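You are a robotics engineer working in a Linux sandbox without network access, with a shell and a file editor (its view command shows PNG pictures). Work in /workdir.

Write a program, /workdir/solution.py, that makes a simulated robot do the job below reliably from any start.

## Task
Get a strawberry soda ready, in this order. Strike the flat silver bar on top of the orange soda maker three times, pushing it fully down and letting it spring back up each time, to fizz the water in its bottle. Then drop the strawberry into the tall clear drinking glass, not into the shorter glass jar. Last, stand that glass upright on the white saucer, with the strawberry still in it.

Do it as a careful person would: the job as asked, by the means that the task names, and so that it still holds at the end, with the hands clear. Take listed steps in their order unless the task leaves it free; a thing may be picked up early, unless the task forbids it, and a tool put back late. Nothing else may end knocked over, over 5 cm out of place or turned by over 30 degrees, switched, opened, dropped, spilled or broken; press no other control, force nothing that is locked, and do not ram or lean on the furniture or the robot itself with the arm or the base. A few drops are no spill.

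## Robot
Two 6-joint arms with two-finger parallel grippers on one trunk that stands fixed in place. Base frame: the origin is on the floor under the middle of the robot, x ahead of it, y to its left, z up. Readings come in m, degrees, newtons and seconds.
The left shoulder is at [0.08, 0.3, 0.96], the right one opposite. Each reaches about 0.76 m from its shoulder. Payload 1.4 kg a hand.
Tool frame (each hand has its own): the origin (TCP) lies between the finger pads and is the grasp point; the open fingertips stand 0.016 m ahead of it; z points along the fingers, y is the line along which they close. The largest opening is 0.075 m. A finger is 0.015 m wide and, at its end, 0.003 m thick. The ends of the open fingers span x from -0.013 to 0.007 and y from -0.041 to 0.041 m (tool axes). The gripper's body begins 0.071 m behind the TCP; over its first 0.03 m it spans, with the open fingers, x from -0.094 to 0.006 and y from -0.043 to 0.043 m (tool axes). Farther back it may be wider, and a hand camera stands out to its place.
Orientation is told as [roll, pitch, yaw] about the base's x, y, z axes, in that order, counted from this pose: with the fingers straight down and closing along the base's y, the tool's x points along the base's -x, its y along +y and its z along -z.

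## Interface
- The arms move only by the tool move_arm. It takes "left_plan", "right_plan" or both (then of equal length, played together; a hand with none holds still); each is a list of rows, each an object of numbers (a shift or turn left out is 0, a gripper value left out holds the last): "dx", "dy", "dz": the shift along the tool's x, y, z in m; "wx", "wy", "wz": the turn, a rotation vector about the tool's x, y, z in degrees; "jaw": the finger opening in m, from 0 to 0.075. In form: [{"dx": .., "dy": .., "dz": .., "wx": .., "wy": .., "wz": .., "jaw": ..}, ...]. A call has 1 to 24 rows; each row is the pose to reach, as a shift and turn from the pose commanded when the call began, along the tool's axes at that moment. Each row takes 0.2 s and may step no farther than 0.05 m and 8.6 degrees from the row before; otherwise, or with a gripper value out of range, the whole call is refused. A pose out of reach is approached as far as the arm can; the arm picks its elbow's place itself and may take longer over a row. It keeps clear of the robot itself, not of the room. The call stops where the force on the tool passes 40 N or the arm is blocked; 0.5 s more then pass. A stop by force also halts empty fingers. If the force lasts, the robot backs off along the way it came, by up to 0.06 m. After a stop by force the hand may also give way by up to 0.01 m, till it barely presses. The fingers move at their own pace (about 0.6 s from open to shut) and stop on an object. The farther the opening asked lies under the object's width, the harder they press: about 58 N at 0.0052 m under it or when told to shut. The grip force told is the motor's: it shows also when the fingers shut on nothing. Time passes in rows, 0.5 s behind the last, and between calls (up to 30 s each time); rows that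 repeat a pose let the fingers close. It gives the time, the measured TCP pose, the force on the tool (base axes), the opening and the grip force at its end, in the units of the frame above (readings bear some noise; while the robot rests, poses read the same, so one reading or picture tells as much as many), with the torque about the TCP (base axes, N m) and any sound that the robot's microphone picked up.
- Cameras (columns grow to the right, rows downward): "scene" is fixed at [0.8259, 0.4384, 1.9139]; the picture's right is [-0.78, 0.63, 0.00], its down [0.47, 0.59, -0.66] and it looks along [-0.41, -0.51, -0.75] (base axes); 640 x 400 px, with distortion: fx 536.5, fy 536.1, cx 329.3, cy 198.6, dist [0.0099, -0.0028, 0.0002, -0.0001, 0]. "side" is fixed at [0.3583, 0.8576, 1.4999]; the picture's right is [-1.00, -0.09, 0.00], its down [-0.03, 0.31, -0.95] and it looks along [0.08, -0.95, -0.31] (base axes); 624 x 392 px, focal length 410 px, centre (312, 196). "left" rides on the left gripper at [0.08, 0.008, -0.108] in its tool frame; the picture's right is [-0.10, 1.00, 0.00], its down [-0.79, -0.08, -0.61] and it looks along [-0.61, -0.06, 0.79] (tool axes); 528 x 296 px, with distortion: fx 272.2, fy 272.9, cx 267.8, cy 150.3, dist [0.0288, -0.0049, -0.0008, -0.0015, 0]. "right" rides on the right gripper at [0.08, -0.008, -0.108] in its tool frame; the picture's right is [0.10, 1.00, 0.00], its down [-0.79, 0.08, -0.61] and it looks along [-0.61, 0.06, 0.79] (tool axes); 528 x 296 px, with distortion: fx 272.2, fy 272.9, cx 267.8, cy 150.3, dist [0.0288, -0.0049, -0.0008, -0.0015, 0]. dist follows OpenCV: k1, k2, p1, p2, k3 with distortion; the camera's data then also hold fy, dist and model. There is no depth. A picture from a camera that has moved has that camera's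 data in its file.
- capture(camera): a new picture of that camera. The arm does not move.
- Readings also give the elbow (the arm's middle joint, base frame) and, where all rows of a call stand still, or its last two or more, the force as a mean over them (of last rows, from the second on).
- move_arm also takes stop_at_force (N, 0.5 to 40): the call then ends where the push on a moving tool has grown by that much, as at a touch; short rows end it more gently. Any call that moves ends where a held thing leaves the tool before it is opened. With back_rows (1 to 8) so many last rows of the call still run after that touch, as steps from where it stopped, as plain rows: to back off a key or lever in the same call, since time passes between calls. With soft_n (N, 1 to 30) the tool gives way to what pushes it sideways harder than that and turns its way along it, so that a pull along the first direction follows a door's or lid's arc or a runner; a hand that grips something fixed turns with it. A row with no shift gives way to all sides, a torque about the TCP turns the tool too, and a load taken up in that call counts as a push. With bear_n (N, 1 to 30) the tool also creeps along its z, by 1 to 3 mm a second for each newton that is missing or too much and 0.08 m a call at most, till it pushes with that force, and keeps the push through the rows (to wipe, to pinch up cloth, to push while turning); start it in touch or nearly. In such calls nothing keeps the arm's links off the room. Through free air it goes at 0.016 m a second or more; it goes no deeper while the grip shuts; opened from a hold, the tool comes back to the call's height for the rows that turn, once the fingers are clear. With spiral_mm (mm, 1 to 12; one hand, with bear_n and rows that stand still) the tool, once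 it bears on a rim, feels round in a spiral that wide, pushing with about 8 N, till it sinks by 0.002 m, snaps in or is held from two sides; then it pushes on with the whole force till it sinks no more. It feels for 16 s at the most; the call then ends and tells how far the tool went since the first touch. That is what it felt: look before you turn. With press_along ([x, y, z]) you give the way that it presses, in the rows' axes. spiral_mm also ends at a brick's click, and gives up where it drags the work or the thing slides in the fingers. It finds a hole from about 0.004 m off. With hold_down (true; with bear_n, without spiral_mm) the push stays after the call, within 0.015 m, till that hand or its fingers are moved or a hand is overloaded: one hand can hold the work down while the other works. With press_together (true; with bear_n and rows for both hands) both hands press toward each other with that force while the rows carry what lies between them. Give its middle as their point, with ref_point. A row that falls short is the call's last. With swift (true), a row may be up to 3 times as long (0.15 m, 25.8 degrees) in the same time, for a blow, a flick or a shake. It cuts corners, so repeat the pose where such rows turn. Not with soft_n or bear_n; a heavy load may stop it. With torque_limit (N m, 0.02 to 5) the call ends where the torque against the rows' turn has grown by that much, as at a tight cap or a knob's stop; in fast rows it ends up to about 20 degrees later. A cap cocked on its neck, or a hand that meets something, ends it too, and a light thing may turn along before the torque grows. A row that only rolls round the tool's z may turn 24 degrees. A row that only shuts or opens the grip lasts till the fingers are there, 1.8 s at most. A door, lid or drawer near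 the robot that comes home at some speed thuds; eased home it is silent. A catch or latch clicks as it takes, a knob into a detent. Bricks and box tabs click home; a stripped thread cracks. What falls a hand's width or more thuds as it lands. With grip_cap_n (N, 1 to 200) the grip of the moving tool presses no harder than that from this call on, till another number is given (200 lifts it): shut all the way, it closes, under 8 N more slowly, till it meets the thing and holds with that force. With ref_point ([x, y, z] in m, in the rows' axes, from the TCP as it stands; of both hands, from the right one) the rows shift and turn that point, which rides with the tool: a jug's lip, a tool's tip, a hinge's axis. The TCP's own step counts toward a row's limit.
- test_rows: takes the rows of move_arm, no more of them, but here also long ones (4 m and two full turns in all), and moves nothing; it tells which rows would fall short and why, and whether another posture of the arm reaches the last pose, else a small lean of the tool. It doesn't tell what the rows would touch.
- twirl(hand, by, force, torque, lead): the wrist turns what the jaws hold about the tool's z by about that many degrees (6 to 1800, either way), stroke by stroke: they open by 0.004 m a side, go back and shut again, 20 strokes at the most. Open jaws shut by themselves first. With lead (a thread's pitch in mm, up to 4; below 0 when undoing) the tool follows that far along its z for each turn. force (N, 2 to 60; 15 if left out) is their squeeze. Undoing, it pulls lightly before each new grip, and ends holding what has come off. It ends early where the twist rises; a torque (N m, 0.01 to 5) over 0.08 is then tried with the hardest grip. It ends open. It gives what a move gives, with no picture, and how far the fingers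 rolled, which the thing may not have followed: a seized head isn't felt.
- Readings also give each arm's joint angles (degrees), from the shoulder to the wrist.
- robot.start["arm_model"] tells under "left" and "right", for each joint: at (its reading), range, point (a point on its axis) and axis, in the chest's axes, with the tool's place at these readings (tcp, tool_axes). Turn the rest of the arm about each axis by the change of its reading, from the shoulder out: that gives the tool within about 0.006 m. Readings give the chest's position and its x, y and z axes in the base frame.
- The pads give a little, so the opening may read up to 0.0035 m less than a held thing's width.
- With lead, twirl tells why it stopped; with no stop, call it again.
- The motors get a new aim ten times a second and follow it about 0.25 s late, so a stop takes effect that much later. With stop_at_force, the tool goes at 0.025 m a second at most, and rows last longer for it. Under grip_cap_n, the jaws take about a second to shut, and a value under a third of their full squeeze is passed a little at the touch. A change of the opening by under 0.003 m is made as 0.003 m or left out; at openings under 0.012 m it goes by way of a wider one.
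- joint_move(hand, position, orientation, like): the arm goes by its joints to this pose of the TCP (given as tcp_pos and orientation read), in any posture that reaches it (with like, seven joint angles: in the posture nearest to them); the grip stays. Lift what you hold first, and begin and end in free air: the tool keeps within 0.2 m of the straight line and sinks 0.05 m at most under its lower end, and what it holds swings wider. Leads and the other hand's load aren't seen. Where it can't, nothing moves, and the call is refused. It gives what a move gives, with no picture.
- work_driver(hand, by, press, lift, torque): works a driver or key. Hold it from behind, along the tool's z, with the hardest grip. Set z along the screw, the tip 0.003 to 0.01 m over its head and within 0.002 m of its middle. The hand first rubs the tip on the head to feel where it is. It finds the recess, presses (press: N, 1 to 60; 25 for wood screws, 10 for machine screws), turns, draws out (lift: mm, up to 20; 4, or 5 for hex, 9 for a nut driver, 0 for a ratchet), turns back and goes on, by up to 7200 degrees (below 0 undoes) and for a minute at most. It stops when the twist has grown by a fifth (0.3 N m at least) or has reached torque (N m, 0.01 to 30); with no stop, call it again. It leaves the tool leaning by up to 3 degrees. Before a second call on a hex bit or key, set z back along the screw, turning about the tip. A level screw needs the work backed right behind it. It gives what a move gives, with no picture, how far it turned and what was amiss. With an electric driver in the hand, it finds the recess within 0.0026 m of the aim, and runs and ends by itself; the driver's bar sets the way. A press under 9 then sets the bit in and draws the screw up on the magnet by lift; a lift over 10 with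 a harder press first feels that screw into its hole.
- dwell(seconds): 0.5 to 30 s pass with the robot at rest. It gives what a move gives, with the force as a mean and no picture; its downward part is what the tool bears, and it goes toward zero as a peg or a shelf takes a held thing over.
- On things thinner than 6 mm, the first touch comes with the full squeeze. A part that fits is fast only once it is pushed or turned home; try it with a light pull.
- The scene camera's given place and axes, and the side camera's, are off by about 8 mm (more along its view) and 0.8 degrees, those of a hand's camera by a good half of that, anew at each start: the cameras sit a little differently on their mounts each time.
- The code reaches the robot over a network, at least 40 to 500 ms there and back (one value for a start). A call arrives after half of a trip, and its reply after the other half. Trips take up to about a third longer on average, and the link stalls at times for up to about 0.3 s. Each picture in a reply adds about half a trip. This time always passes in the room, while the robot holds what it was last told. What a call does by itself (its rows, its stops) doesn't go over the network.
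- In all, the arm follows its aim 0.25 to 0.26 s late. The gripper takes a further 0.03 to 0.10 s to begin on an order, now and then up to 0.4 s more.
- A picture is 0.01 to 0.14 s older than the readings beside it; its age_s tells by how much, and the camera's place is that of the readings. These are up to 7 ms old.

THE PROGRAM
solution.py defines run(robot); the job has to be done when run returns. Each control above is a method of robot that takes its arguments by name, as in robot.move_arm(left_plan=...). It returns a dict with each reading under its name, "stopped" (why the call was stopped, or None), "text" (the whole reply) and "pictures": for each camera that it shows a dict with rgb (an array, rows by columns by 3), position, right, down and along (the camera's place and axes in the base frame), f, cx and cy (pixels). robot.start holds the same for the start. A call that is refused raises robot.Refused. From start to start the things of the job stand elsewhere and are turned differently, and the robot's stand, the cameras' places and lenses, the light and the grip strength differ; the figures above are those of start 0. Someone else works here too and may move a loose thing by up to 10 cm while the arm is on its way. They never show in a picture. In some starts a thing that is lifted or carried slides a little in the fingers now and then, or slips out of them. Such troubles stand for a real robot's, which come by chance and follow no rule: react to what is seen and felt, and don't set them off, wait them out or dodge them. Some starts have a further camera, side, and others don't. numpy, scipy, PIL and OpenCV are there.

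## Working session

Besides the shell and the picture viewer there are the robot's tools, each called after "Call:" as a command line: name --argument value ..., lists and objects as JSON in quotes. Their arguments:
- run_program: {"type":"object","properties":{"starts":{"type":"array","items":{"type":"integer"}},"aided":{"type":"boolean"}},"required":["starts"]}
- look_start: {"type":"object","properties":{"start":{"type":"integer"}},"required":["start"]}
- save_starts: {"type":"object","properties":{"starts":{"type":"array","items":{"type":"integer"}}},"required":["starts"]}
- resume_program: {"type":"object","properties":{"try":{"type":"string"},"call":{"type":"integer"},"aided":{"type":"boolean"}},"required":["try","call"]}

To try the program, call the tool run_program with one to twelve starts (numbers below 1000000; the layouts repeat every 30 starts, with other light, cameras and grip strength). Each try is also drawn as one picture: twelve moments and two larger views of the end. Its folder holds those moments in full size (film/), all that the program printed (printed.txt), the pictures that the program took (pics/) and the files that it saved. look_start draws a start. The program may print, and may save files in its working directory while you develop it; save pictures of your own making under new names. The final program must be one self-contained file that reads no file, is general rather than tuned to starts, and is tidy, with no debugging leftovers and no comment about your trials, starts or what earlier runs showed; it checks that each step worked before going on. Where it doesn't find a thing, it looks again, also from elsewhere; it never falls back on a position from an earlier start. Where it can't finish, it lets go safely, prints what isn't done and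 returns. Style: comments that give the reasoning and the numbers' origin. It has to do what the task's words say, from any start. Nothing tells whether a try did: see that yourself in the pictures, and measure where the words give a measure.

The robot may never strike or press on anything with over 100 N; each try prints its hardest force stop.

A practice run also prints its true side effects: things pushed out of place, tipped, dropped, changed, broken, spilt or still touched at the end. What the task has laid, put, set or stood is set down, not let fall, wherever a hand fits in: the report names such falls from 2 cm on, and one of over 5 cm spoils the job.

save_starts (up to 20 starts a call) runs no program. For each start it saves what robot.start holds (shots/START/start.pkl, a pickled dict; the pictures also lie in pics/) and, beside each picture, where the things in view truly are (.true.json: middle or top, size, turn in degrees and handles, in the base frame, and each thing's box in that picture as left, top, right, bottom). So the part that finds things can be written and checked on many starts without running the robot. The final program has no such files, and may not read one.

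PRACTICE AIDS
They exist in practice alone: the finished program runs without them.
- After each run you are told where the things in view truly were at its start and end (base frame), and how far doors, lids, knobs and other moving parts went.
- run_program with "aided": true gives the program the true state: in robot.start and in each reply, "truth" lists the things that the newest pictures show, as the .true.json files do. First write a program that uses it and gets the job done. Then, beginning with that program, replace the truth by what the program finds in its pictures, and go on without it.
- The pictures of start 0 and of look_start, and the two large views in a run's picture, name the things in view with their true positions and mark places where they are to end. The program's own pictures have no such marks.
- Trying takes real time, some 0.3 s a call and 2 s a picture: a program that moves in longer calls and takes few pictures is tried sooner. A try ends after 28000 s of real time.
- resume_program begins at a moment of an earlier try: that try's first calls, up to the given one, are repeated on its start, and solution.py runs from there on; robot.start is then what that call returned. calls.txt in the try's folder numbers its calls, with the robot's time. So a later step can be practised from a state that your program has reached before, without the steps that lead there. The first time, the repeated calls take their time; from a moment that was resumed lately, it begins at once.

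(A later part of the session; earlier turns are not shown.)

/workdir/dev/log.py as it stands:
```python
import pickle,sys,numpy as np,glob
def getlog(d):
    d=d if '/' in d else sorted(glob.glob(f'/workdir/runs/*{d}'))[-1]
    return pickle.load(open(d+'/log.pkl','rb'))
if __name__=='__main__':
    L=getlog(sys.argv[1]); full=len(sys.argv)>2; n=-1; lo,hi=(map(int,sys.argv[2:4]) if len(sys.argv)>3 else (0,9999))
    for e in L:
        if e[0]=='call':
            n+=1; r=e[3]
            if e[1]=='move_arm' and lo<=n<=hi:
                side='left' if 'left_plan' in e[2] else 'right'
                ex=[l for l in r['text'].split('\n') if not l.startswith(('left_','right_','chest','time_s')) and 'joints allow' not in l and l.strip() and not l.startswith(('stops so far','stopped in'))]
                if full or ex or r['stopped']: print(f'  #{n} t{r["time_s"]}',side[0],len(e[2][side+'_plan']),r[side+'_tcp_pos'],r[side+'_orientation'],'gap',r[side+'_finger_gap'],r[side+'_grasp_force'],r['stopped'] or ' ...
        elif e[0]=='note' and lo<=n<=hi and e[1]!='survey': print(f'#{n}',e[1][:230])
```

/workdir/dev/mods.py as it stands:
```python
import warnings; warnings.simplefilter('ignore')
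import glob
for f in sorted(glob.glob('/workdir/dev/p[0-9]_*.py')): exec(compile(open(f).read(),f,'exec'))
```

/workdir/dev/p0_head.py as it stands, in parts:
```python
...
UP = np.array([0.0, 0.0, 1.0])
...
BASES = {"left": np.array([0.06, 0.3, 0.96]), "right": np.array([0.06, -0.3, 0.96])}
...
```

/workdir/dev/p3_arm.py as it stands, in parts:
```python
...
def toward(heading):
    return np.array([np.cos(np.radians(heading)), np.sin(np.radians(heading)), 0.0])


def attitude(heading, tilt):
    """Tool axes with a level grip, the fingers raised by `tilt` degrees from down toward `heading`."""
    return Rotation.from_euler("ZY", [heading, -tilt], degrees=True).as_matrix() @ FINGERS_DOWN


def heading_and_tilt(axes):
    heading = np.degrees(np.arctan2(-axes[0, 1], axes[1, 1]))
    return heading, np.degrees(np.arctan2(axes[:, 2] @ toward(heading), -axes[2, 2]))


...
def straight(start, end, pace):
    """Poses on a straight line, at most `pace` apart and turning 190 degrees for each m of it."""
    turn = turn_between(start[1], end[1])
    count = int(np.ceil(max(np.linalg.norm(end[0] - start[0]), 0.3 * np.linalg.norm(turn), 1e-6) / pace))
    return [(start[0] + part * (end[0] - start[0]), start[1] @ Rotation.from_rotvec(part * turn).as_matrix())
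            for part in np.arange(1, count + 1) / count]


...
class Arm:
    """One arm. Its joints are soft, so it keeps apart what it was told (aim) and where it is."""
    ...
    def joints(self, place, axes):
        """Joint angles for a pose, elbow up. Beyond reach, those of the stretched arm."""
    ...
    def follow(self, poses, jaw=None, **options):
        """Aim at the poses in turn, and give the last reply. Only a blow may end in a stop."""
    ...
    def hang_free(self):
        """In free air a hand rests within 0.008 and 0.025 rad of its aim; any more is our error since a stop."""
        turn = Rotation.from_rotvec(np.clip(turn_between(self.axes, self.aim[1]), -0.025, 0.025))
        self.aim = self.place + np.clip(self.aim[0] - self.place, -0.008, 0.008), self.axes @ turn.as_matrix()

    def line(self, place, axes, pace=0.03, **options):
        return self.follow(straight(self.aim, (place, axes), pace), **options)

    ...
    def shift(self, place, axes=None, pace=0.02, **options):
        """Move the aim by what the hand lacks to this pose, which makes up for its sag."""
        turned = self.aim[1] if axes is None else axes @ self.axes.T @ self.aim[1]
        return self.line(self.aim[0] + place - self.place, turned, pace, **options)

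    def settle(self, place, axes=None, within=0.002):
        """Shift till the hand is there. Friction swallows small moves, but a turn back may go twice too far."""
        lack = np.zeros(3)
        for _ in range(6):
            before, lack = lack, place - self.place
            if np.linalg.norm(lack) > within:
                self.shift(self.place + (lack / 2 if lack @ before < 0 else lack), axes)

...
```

Call:
resume_program --try "078_start38" --call 87

```text
start 38: the program ran to its end; ended at 253 s after 99 calls; force stops 0; side effects: berry broken; picture: runs/091_start38/film.png
truly, at the start (base frame, m): soda maker lever middle [0.766, 0.17, 1.245], turned to -0.0 degrees (shut 0.0, open 8.0); strawberry middle [0.449, 0.058, 0.905], turned 106.0 degrees; water glass middle [0.548, -0.074, 0.945], turned -32.0 degrees; saucer middle [0.564, 0.209, 0.902], turned 97.0 degrees; berry bowl middle [0.53, -0.55, 0.916], turned 90.0 degrees; utensil drawer middle [0.6, 0.4, 0.748], slid to 0.0 (shut 0.0, open 0.359); spoon drawer middle [0.601, -0.185, 0.748], slid to 0.0 (shut 0.0, open 0.359); scrub brush middle [0.51, 0.59, 0.925], turned 90.0 degrees; ice maker water jug middle [0.709, -0.306, 0.995], turned -90.0 degrees; ice bin middle [0.71, -0.194, 0.965], turned -90.0 degrees
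truly, at the end (base frame, m): soda maker lever middle [0.766, 0.17, 1.245], turned to -0.0 degrees (shut 0.0, open 8.0); strawberry middle [0.45, 0.056, 0.905], turned 105.0 degrees; water glass middle [0.548, -0.074, 0.945], turned -32.0 degrees; saucer middle [0.564, 0.209, 0.902], turned 97.0 degrees; soda maker bottle middle [0.73, 0.17, 1.012], turned -90.0 degrees; spoon drawer middle [0.601, -0.185, 0.748], slid to 0.0 (shut 0.0, open 0.359); scrub brush middle [0.51, 0.59, 0.925], turned 90.0 degrees; ice bin middle [0.71, -0.194, 0.965], turned -90.0 degrees; soda maker seal middle [0.73, 0.17, 1.138], slid to -0.0 (shut 0.0, open 0.008); utensil drawer middle [0.6, 0.4, 0.748], slid to 0.0 (shut 0.0, open 0.359); soda maker middle [0.78, 0.17, 1.055], turned -90.0 degrees
truly, parts that move: soda maker lever turns from 0 (shut) to 8 (open) degrees: -0 at the start, -0 to -0 on the way, -0 at the end; utensil drawer slides from 0 (shut) to 359 (open) mm: 0 at the start, 0 to 0 on the way, 0 at the end; spoon drawer slides from 0 (shut) to 359 (open) mm: 0 at the start, 0 to 0 on the way, 0 at the end; soda maker seal slides from 0 (shut) to 8 (open) mm: -0 at the start, -0 to -0 on the way, -0 at the end
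ODD [([(29.4, (1.3, 26.5, 0.2, '')), (29.6, (1.4, 26.5, 0.4, '')), (29.6, (0.8, 25.8, 1.5, '')), (28.9, (1.4, 26.2, 1.0, '')), (29.1, (1.3, 26.4, 0.9, '')), (29.2, (1.4, 25.7, 3.0, ''))], (1.8, 25.7, 2.0, '')), ([(30.8, (1.4, 26.7, 0.1, '')), (29.8, (1.3, 26.0, 1.6, '')), (29.1, (0.8, 25.5, 2.2, '')), (28.6, (1.3, 25.7, 0.1, '')), (28.7, (1.4, 24.7, 0.0, '')), (27.7, (0.8, 23.6, 0.1, ''))], (1.8, 23.6, 0.1, ''))]
11 grips; cycles [(2, 2), (3, 4), (4, 1), (5, 1), (6, 3)]
force [(0, 1), (2, 7), (3, 3)] gap [23.6 25.3 25.7]
times [(0.8, 12), (0.9, 2), (1.3, 20), (1.4, 9)] L []
changed []
```

Call:
resume_program --try "060_start70" --call 90

```text
start 70: the program ran to its end; ended at 1111 s after 686 calls; force stops 0; side effects: none; picture: runs/092_start70/film.png
truly, at the start (base frame, m): soda maker lever middle [0.716, 0.22, 1.245], turned to -0.0 degrees (shut 0.0, open 8.0); strawberry middle [0.371, 0.15, 0.905], turned 76.0 degrees; water glass middle [0.522, 0.05, 0.945], turned -39.0 degrees; saucer middle [0.491, 0.352, 0.902], turned -166.0 degrees; berry bowl middle [0.48, -0.5, 0.916], turned 90.0 degrees; utensil drawer middle [0.55, 0.45, 0.748], slid to 0.0 (shut 0.0, open 0.359); spoon drawer middle [0.551, -0.135, 0.748], slid to 0.0 (shut 0.0, open 0.359); ice maker water jug middle [0.659, -0.256, 0.995], turned -90.0 degrees; scrub brush middle [0.46, 0.64, 0.925], turned 90.0 degrees; soda maker bottle middle [0.68, 0.22, 1.012], turned -90.0 degrees; ice bin middle [0.66, -0.144, 0.965], turned -90.0 degrees; ice maker button middle [0.626, -0.26, 1.15], slid to -0.0 (shut 0.0, open 0.004)
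truly, at the end (base frame, m): soda maker lever middle [0.716, 0.22, 1.245], turned to -0.0 degrees (shut 0.0, open 8.0); strawberry middle [0.369, 0.152, 0.905], turned 74.0 degrees; water glass middle [0.522, 0.05, 0.945], turned -39.0 degrees; saucer middle [0.491, 0.352, 0.902], turned -166.0 degrees; berry bowl middle [0.48, -0.5, 0.916], turned 90.0 degrees; soda maker bottle middle [0.68, 0.22, 1.012], turned -90.0 degrees; spoon drawer middle [0.551, -0.135, 0.748], slid to 0.0 (shut 0.0, open 0.359); utensil drawer middle [0.55, 0.45, 0.748], slid to 0.0 (shut 0.0, open 0.359); soda maker seal middle [0.68, 0.22, 1.138], slid to -0.0 (shut 0.0, open 0.008); ice maker button middle [0.626, -0.26, 1.15], slid to -0.0 (shut 0.0, open 0.004); brown egg middle [0.505, -0.731, 0.922], turned 90.0 degrees; ice bin middle [0.66, -0.144, 0.965], turned -90.0 degrees; soda maker middle [0.73, 0.22, 1.055], turned -90.0 degrees; blender speed dial middle [0.657, -0.58, 0.975], turned to 0.0 degrees (shut 0.0, open 120.0)
truly, parts that move: soda maker lever turns from 0 (shut) to 8 (open) degrees: -0 at the start, -0 to -0 on the way, -0 at the end; utensil drawer slides from 0 (shut) to 359 (open) mm: 0 at the start, 0 to 0 on the way, 0 at the end; spoon drawer slides from 0 (shut) to 359 (open) mm: 0 at the start, 0 to 0 on the way, 0 at the end; ice maker button slides from 0 (shut) to 4 (open) mm: -0 at the start, -0 to -0 on the way, -0 at the end; soda maker seal slides from 0 (shut) to 8 (open) mm: -0 at the start, -0 to -0 on the way, -0 at the end; blender speed dial turns from 0 (shut) to 120 (open) degrees: 0 at the start, 0 to 0 on the way, 0 at the end
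80 grips; cycles [(2, 16), (3, 31), (4, 12), (5, 7), (6, 6), (7, 6), (8, 2)]
force [(1, 1), (2, 39), (3, 37), (4, 3)] gap [25.  25.3 25.6]
times [(1.0, 101), (1.1, 15), (1.5, 120), (1.6, 66)] L []
changed []
```

```bash
cd /workdir/dev && python3 - <<'EOF'
import glob
from log import getlog
for d in sorted(glob.glob('/workdir/runs/078_*')):
    L = getlog(d); out = []; n = -1; hold = False
    for e in L:
        if e[0] == 'call':
            n += 1
            if e[1] == 'move_arm':
                s = 'left' if 'left_plan' in e[2] else 'right'; r = e[3]
                if hold:
                    out.append(f"{r[s+'_finger_gap']*1000:.1f}/{r[s+'_grasp_force']:.0f}" + ('L' if r['stopped'] else ''))
                    if r[s+'_finger_gap'] > 0.033 or r[s+'_finger_gap'] < 0.01: hold = False
        elif e[0] == 'note' and e[1].startswith('strawberry gap'):
            j, g, f = map(float, e[1].split()[2:5]); out.append(f'[{j*1000:.1f}:{g*1000:.1f}/{f:.1f}]'); hold = f > 2
    print(d[-7:], ' '.join(out)[-260:])
EOF
cd ../runs; for d in 07[2-7]_*; do echo "== $d"; cut -c1-700 $d/printed.txt; done; tail -22 077_start70/solution.py
```

```text
start14 [25.5:25.6/3.0] 25.6/3 25.6/3 25.6/3 25.6/2 25.6/3 25.6/3 25.6/3 40.6/0
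start16 [25.5:24.8/4.3] 24.8/5 24.8/4 24.8/4 24.8/5 24.8/4 24.8/5 24.8/5 39.9/0
start18 [25.5:25.0/5.4] 25.0/5 25.0/6 25.0/6 25.0/5 25.0/5 25.0/6 25.0/6 25.0/6 39.8/0
start25 [25.5:25.5/2.0] [24.8:24.5/5.6] 24.5/6 24.5/6 24.5/5 24.5/6 24.5/6 24.5/5 24.5/5 24.5/6 24.5/6 24.5/6 39.5/0
start26 [25.5:24.9/4.8] 24.9/4 24.9/5 24.9/6 24.9/5 24.9/5 24.9/4 24.9/5 24.9/5 40.0/0
start38 [25.5:25.3/0.1] [24.8:24.3/0.0] [24.1:25.2/0.0] [23.4:24.1/0.1] [22.7:21.9/3.5] 21.9/3 21.9/4 21.9/3 21.9/3 21.9/3 21.9/4 36.9/0
start52 22.0/0.0] [21.8:21.8/0.0] [21.1:20.8/0.0] [20.4:18.8/0.1] [19.7:20.8/0.0] [29.5:30.0/0.1] [28.8:30.0/0.1] [28.1:27.1/0.0] [27.4:28.0/0.1] [26.7:27.1/0.0] [26.0:25.4/2.7] 25.7/4 25.4/3 25.4/3 25.4/3 25.4/2 25.4/3 25.4/3 25.4/3 25.4/2 25.4/3 25.4/3 25.4/3 40.6/0
start66 [25.5:24.6/4.9] 24.6/5 24.6/5 24.6/5 24.6/5 24.6/5 24.6/5 24.6/5 39.6/0
start70 [25.5:25.3/2.7] 25.3/3 25.3/2 25.3/3 25.3/3 25.3/2 25.3/3 25.3/4 25.3/3 25.3/3 25.3/3 25.3/3 40.4/0
start72 [25.5:24.6/4.3] 24.9/4 24.9/5 24.9/4 24.9/4 24.9/4 24.9/4 24.9/4 24.9/4 24.9/4 39.9/0
== 072_start70
25.3/2.9>25.3/3.1 25.0/3.5>25.0/3.8 24.9/4.5>24.9/4.9 24.8/5.1>24.8/5.4 24.8/5.5>24.8/4.9 24.8/5.0>24.8/5.2 24.8/4.7>24.8/5.2 24.8/5.1>24.8/5.0 24.8/5.3>24.8/5.3 24.8/5.5>24.8/4.9 24.8/5.1>24.8/5.6 24.8/5.3>24.8/5.1 24.8/5.1>24.8/4.9 24.8/5.3>24.8/4.8 24.8/5.4>24.8/4.7 24.8/4.8>24.8/4.8 24.8/5.1>24.8/4.7 25.3/3.0>25.3/3.0 25.6/1.7>25.6/1.8 24.8/5.3>24.8/5.3 24.8/5.0>24.8/5.4 24.8/5.4>24.8/5.5 24.8/4.9>24.8/4.7 24.8/5.3>24.8/5.1 24.8/5.0>24.8/5.7 24.8/4.5>24.8/4.8 24.8/5.1>24.8/5.2 24.8/5.1>24.8/5.4 24.8/5.3>24.8/4.7 24.8/5.1>24.8/5.0
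== 073_start52
25.4/1.8>25.4/2.6 25.6/1.3>25.6/1.5 25.2/2.9>25.2/2.8 24.8/4.1>24.8/4.0 26.8/0.0>26.8/0.0 25.4/2.0>25.4/2.8 25.0/3.4>25.0/2.9 25.4/2.1>25.4/2.8 25.0/3.5>25.0/4.0 24.8/4.8>24.8/5.0 25.3/2.9>25.3/3.5 25.7/1.9>25.7/2.3 25.3/3.8>25.3/3.8 25.1/4.5>25.1/4.6 25.6/1.8>25.6/2.5 24.7/6.0>24.7/5.9 24.7/6.0>24.7/5.3 24.7/5.7>24.7/5.6 25.3/3.2>25.3/3.4 25.1/4.1>25.1/4.2 25.0/5.5>25.0/5.4 25.4/2.8>25.4/2.5 24.7/5.8>24.7/6.4 24.8/5.7>24.8/5.4 24.8/5.3>24.8/5.6 25.4/3.2>25.4/3.4 25.1/4.2>25.2/4.4 25.6/2.3>25.6/2.7 25.2/3.2>25.2/3.3 25.6/1.9>25.6/2.5
== 074_start52
no order: 25.4/1.8>25.4/2.6>25.4/2.2>25.4/2.2  (24.2/0.1)  (24.2/0.1)  (24.2/0.1)  (25.3/0.0)  (25.4/0.1)  (24.5/0.0)  (26.5/0.0)  (26.5/0.0)  (26.5/0.0)  (24.5/0.1)  (24.5/0.0)  (24.5/0.1)  (26.5/0.1)
gap-1: 25.8/2.2>25.3/0.2>25.3/0.1>25.3/0.1  (24.2/0.1)  (24.2/0.1)  (24.2/0.1)  (25.3/0.1)  (26.5/0.1)  (26.5/0.2)  (26.5/0.1)  (24.5/0.1)  (24.5/0.0)  (24.5/0.0)  (24.5/0.0)  (24.5/0.1)  (26.5/0.0)
== 075_start70
no order: 25.3/2.9>25.3/2.9>25.3/3.1>25.3/2.5  (26.6/0.0)  (24.1/0.1)  (26.6/0.1)  (26.6/0.0)  (26.6/0.0)  (24.3/0.0)  (24.6/0.0)  (23.8/0.1)  (24.8/0.1)  (24.6/0.0)  (25.0/0.0)  (24.9/0.1)  (26.7/0.1)
gap-1: 24.9/2.6>23.8/0.0>23.8/0.1>23.8/0.0  (24.1/0.0)  (24.8/0.1)  (24.6/0.0)  (26.6/0.0)  (24.6/0.0)  (24.1/0.1)  (26.6/0.0)  (26.8/0.1)  (26.6/0.0)  (26.4/0.1)  (24.0/0.0)  (24.8/0.0)  (24.4/0.0)
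== 076_start52
25.4/1.8>25.4/2.6>25.4/2.2>25.4/2.2  25.8/2.2>25.8/3.1>25.7/2.1>25.7/1.6  25.1/2.2>25.1/2.3>25.1/1.8>25.1/2.3  24.5/2.6>24.5/2.0>24.5/1.9>24.5/2.1  25.1/3.8>25.1/3.5>25.1/4.0>25.1/3.7  24.5/2.2>24.5/2.4>24.5/2.4>24.5/2.3  (24.6/0.8)  (24.7/0.4)  (26.6/0.1)  (26.6/0.1)  (26.6/0.0)
== 077_start70
25.3/2.9>25.3/2.9>25.3/3.1>25.3/2.5  24.9/2.6>24.9/3.0>24.9/2.9>24.9/2.7  24.8/3.9>24.8/4.6>24.8/4.4>24.8/5.2  24.8/5.8>24.8/6.1>24.8/5.3>24.8/4.9  24.8/5.7>24.8/5.0>24.8/4.8>24.8/5.2  24.8/5.3>24.8/5.3>24.8/5.6>24.8/5.6  (26.8/0.0)  25.5/2.1>25.5/2.3>25.5/2.3>25.5/2.7  (26.6/0.1)  (26.6/0.1)  24.4/5.1>24.4/5.5>24.4/5.2>24.4/5.0  25.0/4.0>25.0/3.7>25.0/3.0>25.0/3.7  24.9/4.0>24.9/4.1>24.9/4.2>24.9/4.3  25.3/2.7>25.3/2.8>25.3/2.8>25.3/3.0  25.0/4.3>25.0/3.9>25.0/3.5>25.0/3.4  24.9/4.1>24.9/4.5>24.9/4.4>24.9/3.9  24.8/5.4>24.8/5.1>24.8/5.3>24.8/5.0  24.8/5.3>24.8/5.0>24.8/5.2>24.8/5.2  24.8/5.4>24.8/4.6>24.8/5.1>24.8/5.1  24.8/4.7>24.8/5.1>24.8/4.9>24.8/5.1
def run(robot):
    s = 'left' if robot.start['left_tcp_pos'][2] < 0.95 else 'right'
    def go(rows, **k): return robot.move_arm(**{s + '_plan': rows}, **k)
    def f(r): return f"{r[s + '_finger_gap'] * 1000:.1f}/{r[s + '_grasp_force']:.1f}"
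    res, empty = [], 0
    for k in range(20):
        if k: go([{'jaw': 0.049}])
        b = go([{'jaw': 0.0255}], grip_cap_n=5)
        if b[s + '_grasp_force'] < 1.2:
            res.append('(' + f(b) + ')'); empty += 1
            if empty == 5: break
            continue
        empty = 0
        c = go([{'dz': -0.01}, {'dz': -0.02}])
        d = go([{'dz': -0.005}, {'dz': -0.01}, {'dz': -0.005}, {}] * 4)
        e = go([{'dz': 0.01}, {'dz': 0.02}])
        res.append(f"{f(b)}>{f(c)}>{f(d)}>{f(e)}")
    print('  '.join(res))
```

```bash
cd /workdir/dev && cat show.py | head -30; python3 show.py 078_start52 87 93 106 109; grep -n "def find_berries" -A48 p2_find.py
```

```text
import sys
from mods import *
from common import *
from log import getlog
def mkview(d):
    v=View({**d['picture'],'position':d['eye']},d['doubt']); v.open=np.unpackbits(d['open'])[:v.open.size].reshape(v.open.shape).astype(bool); return v
def spots(run):
    n=-1
    for e in getlog(run):
        if e[0]=='call': n+=1
        elif e[0]=='spot': yield (n,)+tuple(e[1:])
def draw(v,name,found,s=1,T=None):
    im=cv2.resize(v.rgb,None,fx=s,fy=s,interpolation=cv2.INTER_CUBIC) if s!=1 else v.rgb.copy()
    for k,f in enumerate(found[:1]):
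        f=Sighting(**f) if isinstance(f,dict) else f
        def rg(r,h): a=np.linspace(0,2*np.pi,40); return v.project(f.place+np.c_[r*np.cos(a),r*np.sin(a),np.full(40,h)]@f.axes.T)
        c=(0,255,0)
        if name=='glass': poly(im,rg(.033,.11),c,s); poly(im,rg(.027,.008),c,s)
        elif name=='saucer': poly(im,rg(.07,.023),c,s)
        elif name=='strawberry': poly(im,rg(.0135,.008),c,s)
        elif name=='soda maker':
            for pts,_ in MAKER_PARTS:
                h=cv2.convexHull(v.project(f.place+pts@f.axes.T).astype(np.float32))[:,0]; poly(im,np.vstack([h,h[:1]]),c,s)
    return im
if __name__=='__main__':
    run=sys.argv[1]; want=list(map(int,sys.argv[2:]))
    ims=[]
    for n,name,d,found,T in spots(run):
        if want and n not in want: continue
        v=mkview(d); ims.append(label(draw(v,name,found),f'{n} {name} '+(f"{found[0]['score']:.2f} {found[0]['share']:.2f}" if found else '-')))
203:def find_berries(view, near, reach):
204-    red = cv2.GaussianBlur(view.layers["red"], (0, 0), 0.7)
205-    # Seen from its stalk, the ring of leaves cuts the red in two; gaps of up to 0.006 are bridged.
206-    bridge = cv2.getStructuringElement(cv2.MORPH_ELLIPSE, (min(int(0.006 * view.pixels_per_metre(near)), 15) | 1,) * 2)
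207-    whole = cv2.morphologyEx((red > 0.25).astype(np.uint8), cv2.MORPH_CLOSE, bridge)
208-    outlines, _ = cv2.findContours(whole & view.open, cv2.RETR_EXTERNAL, cv2.CHAIN_APPROX_NONE)
209-    found = []
210-    for outline in outlines:
211-        left, top, width, height = cv2.boundingRect(outline)
212-        if cv2.contourArea(outline) >= 12 and red[top:top + height, left:left + width].max() > 0.55:
213-            found.append(fit_berry(view, outline[:, 0]))
214-    return sorted((berry for berry in found if berry and apart(berry.place, near) < reach),
215-                  key=lambda berry: -berry.score)
216-
217-
218-def over_berry(view):
219-    """The line of sight over the top of the berry in a held glass, at worst the steepest in view."""
220-    # The hand's camera hangs upside down, and the glass fills the middle of its picture.
221-    column = int(view.centre[0])
222-    red = (view.layers["red"] > 0.25)[:int(view.centre[1]), column - 70:column + 70]
223-    _, _, patches, _ = cv2.connectedComponentsWithStats(red.astype(np.uint8))
224-    _, row = max([(100, 0)] + [(area, top + height) for _, top, _, height, area in patches[1:]])
225-    return view.rays([(column, row)])[0]
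226-
227-
228-def block(low, high, rounding=0.0):
229-    """Points that span a box with rounded edges."""
230-    low, high = np.array(low), np.array(high)
231-    corner = (high - low) / 2 - rounding + rounding * unit(np.array(list(itertools.product((0, 1), repeat=3)))[1:])
232-    return np.vstack([(low + high) / 2 + corner * signs for signs in itertools.product((-1, 1), repeat=3)])
233-
234-
235-def pillar(x, *rings):
236-    """Points that span an upright round part, from its rings' (radius, height)."""
237-    angles = spread_over(0, 2 * np.pi, 20)
238-    return np.vstack([np.c_[x + radius * np.cos(angles), radius * np.sin(angles), np.full(20, height)]
239-                      for radius, height in rings])
240-
241-
242-# The soda maker (x runs from its middle to its back), fitted to its outline in pictures. Each part
243-# has 1 if it is orange, and hides those before it: plate, column, bottle, head, bar.
244-MAKER_PARTS = [(block((-0.12, -0.065, 0.0), (0.12, 0.065, 0.02), 0.008), 1),
245-               (pillar(0.066, (0.048, 0.02), (0.048, 0.329)), 1),
246-               (pillar(-0.05, (0.04, 0.025), (0.04, 0.135), (0.019, 0.27)), 0),
247-               (block((-0.087, -0.037, 0.27), (0.05, 0.037, 0.329), 0.015), 1),
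248-               (block((-0.1, -0.018, 0.352), (0.065, 0.018, 0.362)), 0)]
249-BAR_END = np.array([-0.09, 0.0, 0.362])  # on top of the bar, 0.01 from its free end
250-
251-
```

View /workdir/dev/o.png

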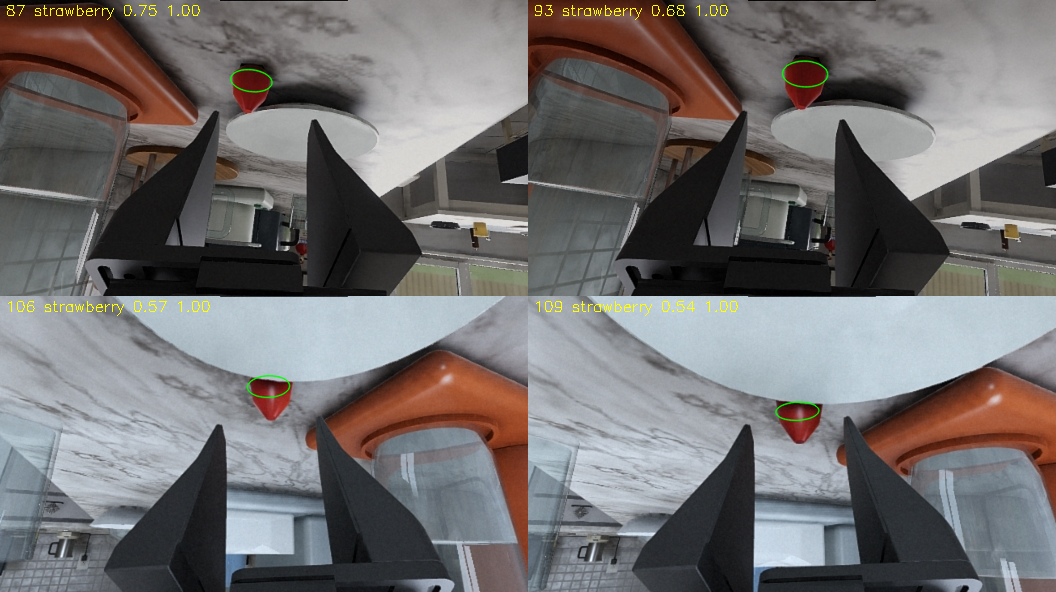

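```bash
cd /workdir/dev && cat > t81.py <<'EOF'
import glob, os, re, sys, numpy as np
from log import getlog
rows = []
for d in sorted(glob.glob('/workdir/runs/0[4-9]*')):
    if not os.path.exists(d + '/log.pkl'): continue
    try: L = getlog(d)
    except Exception: continue
    looks = None
    for e in L:
        if e[0] == 'note' and e[1].startswith('berry plan'): looks = []
        elif e[0] == 'spot' and e[1] == 'strawberry' and looks is not None and e[3]: looks.append((e[3][0]['place'], e[3][0]['score']))
        elif e[0] == 'note' and looks is not None and e[1].startswith(('lowest', 'SETBACK')):
            if len(looks) == 2:
                low = eval(e[1][7:].split(']')[0] + ']')[2] if e[1].startswith('lowest') else np.nan
                rows.append((d[-11:], looks[0][0][2], looks[1][0][2], np.linalg.norm((looks[1][0] - looks[0][0])[:2]), looks[1][1], low, e[1][:40] if e[1][0] == 'S' else ''))
            looks = None
a = np.array([r[1:6] for r in rows]); print(len(a))
pc = lambda x: (np.nanpercentile(x, [0, 2, 10, 50, 90, 98, 100]) * 1000).round(1)
print('z1', pc(a[:, 0] - .89), 'z2', pc(a[:, 1] - .89), '\ndz', pc(a[:, 1] - a[:, 0]), 'dxy', pc(a[:, 2]), 'low', pc(a[:, 4]), 'score', pc(a[:, 3]))
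for r in rows:
    if abs(r[2] - r[1]) > 0.005 or r[3] > 0.006 or r[6]: print(r[0], np.round(r[1:6], 3), r[6])
EOF
python3 t81.py; python3 - <<'EOF'
import glob, os, sys
sys.path.insert(0, '/workdir/dev')
from log import getlog
for d in sorted(glob.glob('/workdir/runs/0[2-9]*')):
    if not os.path.exists(d + '/log.pkl'): continue
    try: L = getlog(d)
    except Exception: continue
    for e in L:
        if e[0] == 'call' and 'left the tool' in (e[3].get('stopped') or ''):
            s = 'left' if 'left_plan' in e[2] else 'right'; print(d[-11:], e[3][s + '_finger_gap'], e[3][s + '_grasp_force'], end='; ')
EOF
```

```text
41
z1 [-14.4 -10.   -7.2   2.2   7.4   9.1   9.5] z2 [-13.6 -11.3  -7.3   2.5   6.1   8.2   9.2] 
dz [-16.5  -7.9  -1.5  -0.5   1.6   5.8   7.5] dxy [ 0.3  0.3  0.7  2.2  5.  48.7 92.3] low [-22.7  -9.3  -4.3  -2.7   3.2  11.1  13.3] score [543.  560.3 740.2 757.8 772.  776.8 777.9]
055_start38 [0.876 0.881 0.004 0.565 0.01 ] 
055_start66 [0.883 0.879 0.092 0.754   nan] SETBACK the strawberry isn't where it wa
078_start26 [0.899 0.894 0.004 0.761 0.   ] 
078_start52 [0.892 0.899 0.038 0.754   nan] SETBACK the strawberry isn't where it wa
078_start52 [0.893 0.876 0.011 0.68    nan] SETBACK stopped in row 2 (right hand): t
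078_start52 [0.897 0.896 0.01  0.543 0.003] 
022_start43 0.0006 0.1; 022_start43 0.0 0.0; 028_start36 0.0 24.3; 028_start36 0.0101 0.1; 029_start36 0.0062 0.0; 029_start41 0.0 0.1; 
```

```bash
cd /workdir/dev && cat t80.py; python3 t80.py 078; python3 log.py 078_start26 30 62 | cut -c1-260
```

```text
import sys,glob,os,numpy as np
from log import getlog
from scipy.spatial.transform import Rotation as Ro
FD=np.diag([-1.,1,-1])
def pose(r,s): return np.array(r[s+'_tcp_pos']),Ro.from_euler('xyz',r[s+'_orientation'],degrees=True).as_matrix()@FD
def tilt(a): return np.degrees(np.arccos(-a[2,2]))
for d in sorted(sum([glob.glob(f'/workdir/runs/{p}_start*') for p in sys.argv[1:]],[])):
    if not os.path.exists(d+'/log.pkl'): continue
    try: L=getlog(d)
    except Exception: continue
    calls=[e for e in L if e[0]=='call']
    if not calls or calls[0][1]!='start': continue
    aim={s:pose(calls[0][3],s) for s in ('left','right')}; exact={s:True for s in aim}; out=[]
    for n,e in enumerate(calls):
        if e[1]!='move_arm': continue
        s='left' if 'left_plan' in e[2] else 'right'; row=e[2][s+'_plan'][-1]; r=e[3]
        o,a=aim[s]; new=(o+a@[row.get(k,0) for k in('dx','dy','dz')], a@Ro.from_rotvec([row.get(k,0) for k in('wx','wy','wz')],degrees=True).as_matrix())
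        p,b=pose(r,s)
        if e[2].get('swift') and exact[s]:
            lev=[t.get('now') for t in r.get('truth',[]) if 'lever' in t['name']]
            lag=(p-new[0])*1000; p0=pose(calls[n-1][3],s)[0] if calls[n-1][1]=='move_arm' else p
            st=r['stopped'] or ''; kind='F' if 'force' in st else 'B' if 'blocked' in st else '-'
            out.append(f"{kind} dn{(o[2]-new[0][2])*1000:.0f} sag{(o[2]-p0[2])*1000:.0f} lag{lag[2]:.0f}/{np.linalg.norm(lag):.0f} dt{tilt(b)-tilt(new[1]):.0f} e{r[s+'_joint angles'][3]:.0f} Fz{r[s+'_force'][2]:.0f} L{lev[0] if lev else '?'}")
        if r['stopped'] or 'out of reach' in r['text']: aim[s]=(p,b); exact[s]=False
        else: aim[s]=new
    if out: print(d.split('/')[-1],' | '.join(out))
078_start14 B dn130 sag-4 lag101/101 dt16 e74 Fz1 L1.7
078_start16 B dn130 sag-3 lag102/103 dt16 e64 Fz0 L2.1
078_start18 B dn130 sag-5 lag108/109 dt18 e67 Fz1 L1.8
078_start25 B dn130 sag-3 lag112/113 dt19 e60 Fz0 L2.1
078_start26 B dn130 sag6 lag97/99 dt16 e61 Fz2 L1.1
078_start38 - dn130 sag-4 lag96/97 dt15 e62 Fz12 L7.3 | - dn130 sag-1 lag89/91 dt15 e63 Fz9 L7.3 | - dn130 sag-9 lag86/88 dt13 e64 Fz10 L7.3
078_start52 - dn130 sag-5 lag91/94 dt14 e66 Fz8 L7.3 | - dn130 sag-1 lag84/87 dt13 e66 Fz8 L7.3 | - dn130 sag-4 lag84/87 dt14 e66 Fz9 L7.3
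078_start66 B dn130 sag3 lag95/95 dt16 e59 Fz-0 L2.0
078_start70 - dn130 sag-5 lag83/83 dt13 e75 Fz11 L7.3 | - dn130 sag-7 lag78/78 dt13 e75 Fz9 L7.3 | - dn130 sag1 lag78/78 dt13 e75 Fz9 L7.3
078_start72 - dn130 sag-6 lag92/93 dt15 e65 Fz10 L7.3 | - dn130 sag-3 lag85/86 dt13 e65 Fz8 L7.3 | - dn130 sag-9 lag86/86 dt14 e66 Fz8 L7.3
  #30 t66.9 l 9 [0.2831, 0.1839, 1.1108] [-0.2, -25.2, -27.5] gap 0.0751 0.3  
  #31 t68.8 l 6 [0.4075, 0.1229, 1.2112] [0.0, -49.3, -22.7] gap 0.0751 0.0  
#32 soda maker [[[0.7530, 0.0560, 0.8430], 0.7100, 1.0000]] true [0.716, 0.02, 1.245]
  #33 t71.4 l 5 [0.2894, 0.1864, 1.1108] [0.2, -25.6, -27.2] gap 0.0751 0.1  
  #34 t72.3 l 1 [0.2943, 0.2009, 1.1101] [0.0, -25.3, -23.4] gap 0.0751 0.1  
  #35 t74.2 l 6 [0.4335, 0.1381, 1.1636] [0.2, -49.1, -19.7] gap 0.0751 0.2  
#36 soda maker [[[0.7380, 0.0520, 0.8450], 0.7000, 1.0000]] true [0.716, 0.02, 1.245]
  #37 t76.8 l 5 [0.2905, 0.1993, 1.1138] [0.2, -25.8, -23.4] gap 0.0751 0.0  
  #38 t77.8 l 1 [0.2939, 0.2101, 1.1132] [0.2, -25.5, -20.6] gap 0.0751 0.1  
  #39 t79.6 l 5 [0.3888, 0.1744, 1.0548] [0.1, -19.4, -20.9] gap 0.0751 0.1  
#40 saucer [[[0.4940, 0.1670, 0.8720], 0.5500, 1.0000], [[0.4940, 0.1670, 0.8720], 0.5500, 1.0000]] true [0.498, 0.148, 0.902]
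  #41 t81.7 l 4 [0.3624, 0.0829, 1.0587] [-0.1, -20.3, -36.3] gap 0.0751 0.1  
#42 strawberry [[[0.4420, 0.0310, 0.8770], 0.7600, 1.0000]] true [0.441, 0.008, 0.905]
  #43 t83.5 l 4 [0.2676, 0.1543, 1.11] [-0.2, -25.6, -35.5] gap 0.0751 0.0  
  #44 t86.2 l 10 [0.2575, 0.443, 1.1069] [0.5, -24.6, 35.0] gap 0.0751 0.1  
  #45 t88.7 r 9 [0.3564, -0.2452, 1.0564] [-0.1, -14.8, 9.9] gap 0.0751 0.1  
#46 glass [[[0.4390, -0.2330, 0.8960], 0.6600, 1.0000], [[0.5770, -0.2790, 0.9230], 0.3100, 0.5300]] true [0.436, -0.24, 0.945]
  #47 t92.9 r 2 [0.3065, -0.2551, 1.1124] [-0.1, -25.9, 10.4] gap 0.0751 0.1  
  #48 t94.9 r 6 [0.2615, -0.4455, 1.1107] [0.0, -25.1, -35.0] gap 0.0751 0.0  
  #49 t95.9 l 1 [0.2575, 0.4457, 1.1076] [0.2, -24.6, 35.7] gap 0.0751 0.1  
  #50 t98.2 l 8 [0.288, 0.1939, 1.11] [-0.4, -25.1, -25.0] gap 0.0751 0.0  
  #51 t100.1 l 6 [0.42, 0.1358, 1.1626] [0.2, -49.2, -20.4] gap 0.0751 0.0  
#52 soda maker [[[0.7390, 0.0500, 0.8450], 0.6900, 1.0000]] true [0.716, 0.02, 1.245]
  #53 t102.8 l 6 [0.5767, 0.0532, 1.1967] [-0.3, -69.5, -25.0] gap 0.0499 0.1  
#54 soda maker [[[0.7410, 0.0560, 0.8620], 0.6200, 1.0000]] true [0.716, 0.02, 1.245]
#54 beyond 0.0080
  #55 t104.9 l 3 [0.6059, 0.0463, 1.2508] [-27.3, -89.3, 1.9] gap 0.02 0.0  
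  #56 t106.5 l 4 [0.6242, 0.0382, 1.2852] [-179.6, -69.2, 154.4] gap 0.02 0.0  
  #57 t107.6 l 2 [0.6775, 0.0135, 1.2609] [-179.5, -71.0, 154.3] gap 0.02 0.1  
  #58 t108.5 l 1 [0.6769, 0.0152, 1.2712] [-179.6, -70.6, 154.4] gap 0.02 0.2  
#58 up [0.0025, -0.0006, -0.003] lever -0.0000
  #59 t110.3 l 3 [0.6698, 0.0167, 1.2437] [-179.6, -65.8, 153.9] gap 0.02 0.6 stopped in row 3 (left hand): the arm was blocked (hand on something outside); the commanded pose is now the measured one ['heard: click']
#59 strike 110.0000 [-0.0046, 0.0009, -0.0305] lever 1.1000
  #60 t111.2 l 1 [0.6817, 0.0137, 1.269] [179.9, -73.2, 154.6] gap 0.02 0.1  
  #61 t112.4 l 2 [0.6334, 0.0353, 1.2724] [179.9, -70.5, 154.5] gap 0.02 0.1  
  #62 t113.5 l 2 [0.6726, 0.0166, 1.2698] [180.0, -71.7, 154.4] gap 0.02 0.1  
#62 up [-0.0018, 0.0008, -0.0044] lever -0.0000
```

```bash
cd /workdir/dev && cat > rigtail.py <<'EOF'


def note(*a, **k): pass
def run(robot):
    side = max(BASES, key=lambda s: robot.start[s + '_tcp_pos'][2])
    arm = Arm(robot, side); place, axes = arm.place.copy(), arm.axes.copy()
    heading, tilt = heading_and_tilt(axes)
    for depth in (0.07, 0.08, 0.09, 0.10, 0.11, 0.12, 0.13):
        aim = arm.aim[0].copy()
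        down = arm.aim[0] - depth * UP + 0.012 * toward(heading), attitude(heading, tilt - 12)
        r = arm.follow(straight(arm.aim, down, 0.055), swift=True)
        lev = [t.get('now') for t in r['truth'] if 'lever' in t['name']]
        print(depth, 'lag', round((arm.place - down[0])[2], 3), 'went', round(place[2] - arm.place[2], 3), 'F', r[side + '_force'], lev, (r['stopped'] or '')[28:55], 'click' in r['text'])
        arm.line(place + 0.01 * UP, axes, pace=0.045)
        arm.hang_free(); arm.line(place - 0.05 * toward(heading), axes); arm.shift(place, pace=0.03); arm.settle(place, within=0.004)
EOF
cat p0_head.py p1_vis.py p2_find.py p3_arm.py rigtail.py > ../solution.py; python3 log.py 078_start25 | grep -m1 ' up '; python3 log.py 078_start66 | grep -m1 ' up '
```

```text
#53 up [0.003, -0.0011, -0.0072] lever -0.0000
#50 up [0.0018, -0.0007, -0.0017] lever -0.0000
```

Call:
resume_program --try "078_start26" --call 58 --aided true

```text
start 26: the program ran to its end; ended at 147 s after 33 calls; force stops 0; side effects: none; picture: runs/093_start26/film.png
truly, at the start (base frame, m): soda maker lever middle [0.716, 0.02, 1.245], turned to -0.0 degrees (shut 0.0, open 8.0); strawberry middle [0.441, 0.008, 0.905], turned 3.0 degrees; water glass middle [0.436, -0.24, 0.945], turned -96.0 degrees; saucer middle [0.498, 0.148, 0.902], turned 105.0 degrees; scrub brush middle [0.46, 0.44, 0.925], turned 90.0 degrees; spoon drawer middle [0.551, -0.335, 0.748], slid to 0.0 (shut 0.0, open 0.359); utensil drawer middle [0.55, 0.25, 0.748], slid to 0.0 (shut 0.0, open 0.359); yogurt jar middle [0.53, 0.58, 0.933], turned -90.0 degrees; ice bin middle [0.66, -0.344, 0.965], turned -90.0 degrees; ice maker water jug middle [0.659, -0.456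, 0.995], turned -90.0 degrees; yogurt maker button middle [0.638, 0.53, 0.934], slid to -0.0 (shut 0.0, open 0.004); filtered water jug middle [0.715, 0.3, 0.964], turned -90.0 degrees; gravity water filter middle [0.73, 0.3, 0.989], turned -90.0 degrees; wrap drawer middle [0.545, 0.25, 0.518], slid to 0.0 (shut 0.0, open 0.359)
truly, at the end (base frame, m): soda maker lever middle [0.716, 0.019, 1.245], turned to -0.0 degrees (shut 0.0, open 8.0); strawberry middle [0.441, 0.008, 0.905], turned 3.0 degrees; water glass middle [0.436, -0.24, 0.945], turned -96.0 degrees; saucer middle [0.498, 0.148, 0.902], turned 105.0 degrees; soda maker seal middle [0.681, 0.019, 1.138], slid to -0.0 (shut 0.0, open 0.008); soda maker middle [0.731, 0.019, 1.055], turned -90.0 degrees; soda maker bottle middle [0.681, 0.019, 1.012], turned -90.0 degrees; water filter crock middle [0.73, 0.3, 1.143], turned -90.0 degrees; ice maker button middle [0.626, -0.46, 1.15], slid to -0.0 (shut 0.0, open 0.004); berry bowl middle [0.48, -0.7, 0.916], turned 90.0 degrees; ice maker water jug middle [0.659, -0.456, 0.995], turned -90.0 degrees; gravity water filter middle [0.73, 0.3, 0.989], turned -90.0 degrees; filtered water jug middle [0.715, 0.3, 0.964], turned -90.0 degrees; ice bin middle [0.66, -0.344, 0.965], turned -90.0 degrees
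truly, parts that move: soda maker lever turns from 0 (shut) to 8 (open) degrees: -0 at the start, -0 to 7.3 on the way, -0 at the end; spoon drawer slides from 0 (shut) to 359 (open) mm: 0 at the start, 0 to 0 on the way, 0 at the end; utensil drawer slides from 0 (shut) to 359 (open) mm: 0 at the start, 0 to 0 on the way, 0 at the end; yogurt maker button slides from 0 (shut) to 4 (open) mm: -0 at the start, -0 to -0 on the way, -0 at the end; wrap drawer slides from 0 (shut) to 359 (open) mm: 0 at the start, 0 to 0 on the way, 0 at the end; ice maker button slides from 0 (shut) to 4 (open) mm: -0 at the start, -0 to -0 on the way, -0 at the end; soda maker seal slides from 0 (shut) to 8 (open) mm: -0 at the start, -0 to 6.8 on the way, -0 at the end
0.07 lag 0.038 went 0.032 F [-7.9, 4.0, -2.2] [2.7]  False
0.08 lag 0.065 went 0.025 F [1.1, -1.1, 0.3] [0.6] : the arm was blocked (hand False
0.09 lag 0.043 went 0.043 F [-6.6, 3.0, 0.1] [7.0]  True
0.1 lag 0.057 went 0.044 F [5.5, -2.4, 6.4] [7.3]  True
0.11 lag 0.098 went 0.026 F [0.5, 0.3, 2.2] [1.6] : the arm was blocked (hand True
0.12 lag 0.087 went 0.027 F [-0.5, 0.1, 0.1] [0.7] : the arm was blocked (hand True
0.13 lag 0.104 went 0.028 F [0.3, -0.3, -0.9] [1.6] : the arm was blocked (hand True
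```

```bash
cd /workdir/dev && cat > rigtail.py <<'EOF'


def note(*a, **k): pass
class Rb:
    def __init__(s, r): s.r = r; s.start = r.start; s.last = r.start; s.prev = None
    def move_arm(s, **k):
        s.prev = s.last; s.last = s.r.move_arm(**k); return s.last
def run(robot):
    side = max(BASES, key=lambda s: robot.start[s + '_tcp_pos'][2]); rb = Rb(robot)
    arm = Arm(rb, side); place, axes = arm.place.copy(), arm.axes.copy()
    heading, tilt = heading_and_tilt(axes)
    for depth, rows in CASES:
        start = arm.place - place; t0 = heading_and_tilt(arm.axes)[1]
        down = arm.aim[0] - depth * UP + 0.012 * toward(heading), attitude(heading, tilt - 12)
        r = arm.follow(straight(arm.aim, down, (np.hypot(depth, 0.012) + 1e-4) / rows), swift=True)
        lev = [t.get('now') for t in r['truth'] if 'lever' in t['name']]
        print(depth, rows, 'from', (start * 1000).round().astype(int), round(t0), 'lag', round((arm.place - down[0])[2] * 1000), 'went', round((place[2] - arm.place[2]) * 1000), 'Fz', r[side + '_force'][2], lev, (r['stopped'] or '')[11:16], (r['stopped'] or '')[30:46], 'click' * ('click' in r['text']), 'dt', round(r['time_s'] - rb.prev['time_s'], 1),
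              'dq', (np.array(r[side + '_joint angles']) - np.degrees(np.insert(arm.joints(*down), 2, 0))).round()[[1, 3, 4]])
        arm.line(place + 0.01 * UP, axes, pace=0.045)
        arm.hang_free(); arm.line(place - 0.05 * toward(heading), axes); arm.shift(place, pace=0.03); arm.settle(place, within=0.004)
CASES = [(0.08, 2), (0.08, 2), (0.09, 2), (0.10, 2), (0.10, 2), (0.10, 3), (0.11, 2), (0.11, 2), (0.11, 3), (0.12, 2), (0.12, 2), (0.13, 2), (0.13, 3), (0.13, 5), (0.10, 5), (0.15, 3)]
EOF
cat p0_head.py p1_vis.py p2_find.py p3_arm.py rigtail.py > ../solution.py
```

```text
(no output)
```

Call:
resume_program --try "078_start26" --call 58 --aided true

```text
start 26: the program ran to its end; ended at 203 s after 80 calls; force stops 0; side effects: none; picture: runs/094_start26/film.png
truly, at the start (base frame, m): soda maker lever middle [0.716, 0.02, 1.245], turned to -0.0 degrees (shut 0.0, open 8.0); strawberry middle [0.441, 0.008, 0.905], turned 3.0 degrees; water glass middle [0.436, -0.24, 0.945], turned -96.0 degrees; saucer middle [0.498, 0.148, 0.902], turned 105.0 degrees; scrub brush middle [0.46, 0.44, 0.925], turned 90.0 degrees; spoon drawer middle [0.551, -0.335, 0.748], slid to 0.0 (shut 0.0, open 0.359); utensil drawer middle [0.55, 0.25, 0.748], slid to 0.0 (shut 0.0, open 0.359); yogurt jar middle [0.53, 0.58, 0.933], turned -90.0 degrees; ice bin middle [0.66, -0.344, 0.965], turned -90.0 degrees; ice maker water jug middle [0.659, -0.456, 0.995], turned -90.0 degrees; yogurt maker button middle [0.638, 0.53, 0.934], slid to -0.0 (shut 0.0, open 0.004); filtered water jug middle [0.715, 0.3, 0.964], turned -90.0 degrees; gravity water filter middle [0.73, 0.3, 0.989], turned -90.0 degrees; wrap drawer middle [0.545, 0.25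, 0.518], slid to 0.0 (shut 0.0, open 0.359)
truly, at the end (base frame, m): soda maker lever middle [0.717, 0.018, 1.245], turned to -0.0 degrees (shut 0.0, open 8.0); strawberry middle [0.441, 0.008, 0.905], turned 3.0 degrees; water glass middle [0.436, -0.24, 0.945], turned -96.0 degrees; saucer middle [0.498, 0.148, 0.902], turned 105.0 degrees; soda maker seal middle [0.682, 0.017, 1.138], slid to -0.0 (shut 0.0, open 0.008); soda maker middle [0.732, 0.018, 1.055], turned -89.0 degrees; soda maker bottle middle [0.682, 0.017, 1.012], turned -89.0 degrees; water filter crock middle [0.73, 0.3, 1.143], turned -90.0 degrees; ice maker button middle [0.626, -0.46, 1.15], slid to -0.0 (shut 0.0, open 0.004); berry bowl middle [0.48, -0.7, 0.916], turned 90.0 degrees; ice maker water jug middle [0.659, -0.456, 0.995], turned -90.0 degrees; gravity water filter middle [0.73, 0.3, 0.989], turned -90.0 degrees; ice bin middle [0.66, -0.344, 0.965], turned -90.0 degrees; filtered water jug middle [0.715, 0.3, 0.964], turned -90.0 degrees
truly, parts that move: soda maker lever turns from 0 (shut) to 8 (open) degrees: -0 at the start, -0 to 7.3 on the way, -0 at the end; spoon drawer slides from 0 (shut) to 359 (open) mm: 0 at the start, 0 to 0 on the way, 0 at the end; utensil drawer slides from 0 (shut) to 359 (open) mm: 0 at the start, 0 to 0 on the way, 0 at the end; yogurt maker button slides from 0 (shut) to 4 (open) mm: -0 at the start, -0 to -0 on the way, -0 at the end; wrap drawer slides from 0 (shut) to 359 (open) mm: 0 at the start, 0 to 0 on the way, 0 at the end; soda maker seal slides from 0 (shut) to 8 (open) mm: -0 at the start, -0 to 6.8 on the way, -0 at the end; ice maker button slides from 0 (shut) to 4 (open) mm: -0 at the start, -0 to -0 on the way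, -0 at the end
0.08 2 from [0 0 0] 109 lag 46 went 34 Fz 4.7 [3.5]    dt 1.1 dq [-2. -2. -3.]
0.08 2 from [-3  2  1] 110 lag 65 went 25 Fz 0.2 [0.8] row 2 the arm was bloc  dt 1.6 dq [-3. -1. -6.]
0.09 2 from [ 2 -1  1] 107 lag 33 went 42 Fz 2.5 [6.6]   click dt 1.2 dq [-3.  2. -5.]
0.1 2 from [ 1  0 -1] 110 lag 78 went 26 Fz 0.4 [1.7] row 2 the arm was bloc click dt 1.6 dq [-1. -3. -8.]
0.1 2 from [-1 -1  0] 108 lag 57 went 44 Fz 5.4 [7.3]   click dt 1.1 dq [-2. -2. -5.]
0.1 3 from [-2  1  1] 109 lag 63 went 44 Fz 6.8 [7.3]   click dt 1.3 dq [-1. -4. -5.]
0.11 2 from [-1 -1  0] 110 lag 97 went 27 Fz 0.2 [1.7] row 2 the arm was bloc click dt 1.6 dq [-2. -5. -7.]
0.11 2 from [0 1 0] 109 lag 89 went 27 Fz 0.2 [1.8] row 2 the arm was bloc click dt 1.6 dq [-1. -5. -9.]
0.11 3 from [-1  1  3] 107 lag 47 went 39 Fz 7.4 [7.3]   click dt 1.4 dq [-0. -3. -4.]
0.12 2 from [1 0 3] 109 lag 96 went 24 Fz -0.5 [0.2] row 2 the arm was bloc click dt 1.6 dq [ -1.  -5. -10.]
0.12 2 from [3 0 2] 109 lag 82 went 28 Fz 7.7 [7.3]   click dt 1.1 dq [-3. -3. -7.]
0.13 2 from [ 1  0 -2] 109 lag 116 went 26 Fz 0.9 [0.7] row 2 the arm was bloc click dt 1.6 dq [ -2.  -5. -11.]
0.13 3 from [ 1 -1 -3] 107 lag 92 went 24 Fz -1.4 [-0.0] row 3 the arm was bloc click dt 1.8 dq [-2. -3. -9.]
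0.13 5 from [ 2 -1 -2] 108 lag 96 went 28 Fz 0.5 [1.3] row 5 the arm was bloc click dt 2.3 dq [ -2.  -4. -10.]
0.1 5 from [ 2 -1 -2] 107 lag 44 went 45 Fz 6.8 [7.2]   click dt 1.8 dq [-0. -3. -3.]
0.15 3 from [-1  0  2] 109 lag 124 went 31 Fz -0.3 [0.9] row 3 the arm was bloc click dt 1.8 dq [ -3.  -4. -12.]
```

```bash
cd /workdir/dev && python3 t80.py '0[3-7]?' > /tmp/blows.txt; python3 - <<'EOF'
import re, numpy as np
rows = []
for line in open('/tmp/blows.txt'):
    name, rest = line.split(' ', 1)
    for b in rest.strip().split(' | '):
        m = re.match(r'(.) dn(-?\d+) sag(-?\d+) lag(-?\d+)/\d+ dt(-?\d+) e(\d+) Fz(-?\d+) L(.*)', b)
        if m: rows.append((name, m[1], *map(int, m.groups()[1:7]), m[8]))
first = [r for r in rows if r[2] >= 95]
for kind in '-B':
    v = np.array([r[2] - r[4] for r in first if r[1] == kind]); print(kind, len(v), 'aim depth at which the hand ends', np.percentile(v, [0, 5, 50, 95, 100]))
print([(r[0], r[2], r[4], r[8]) for r in first if r[1] == '-' and (r[2] - r[4] > 62 or r[8] not in ('7.3', '?'))][:30])
EOF
```

```text
- 44 aim depth at which the hand ends [34.   39.3  48.5  52.85 59.  ]
B 29 aim depth at which the hand ends [12.  16.4 24.  38.  51. ]
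[('033_start52', 150, 97, '7.2')]
```

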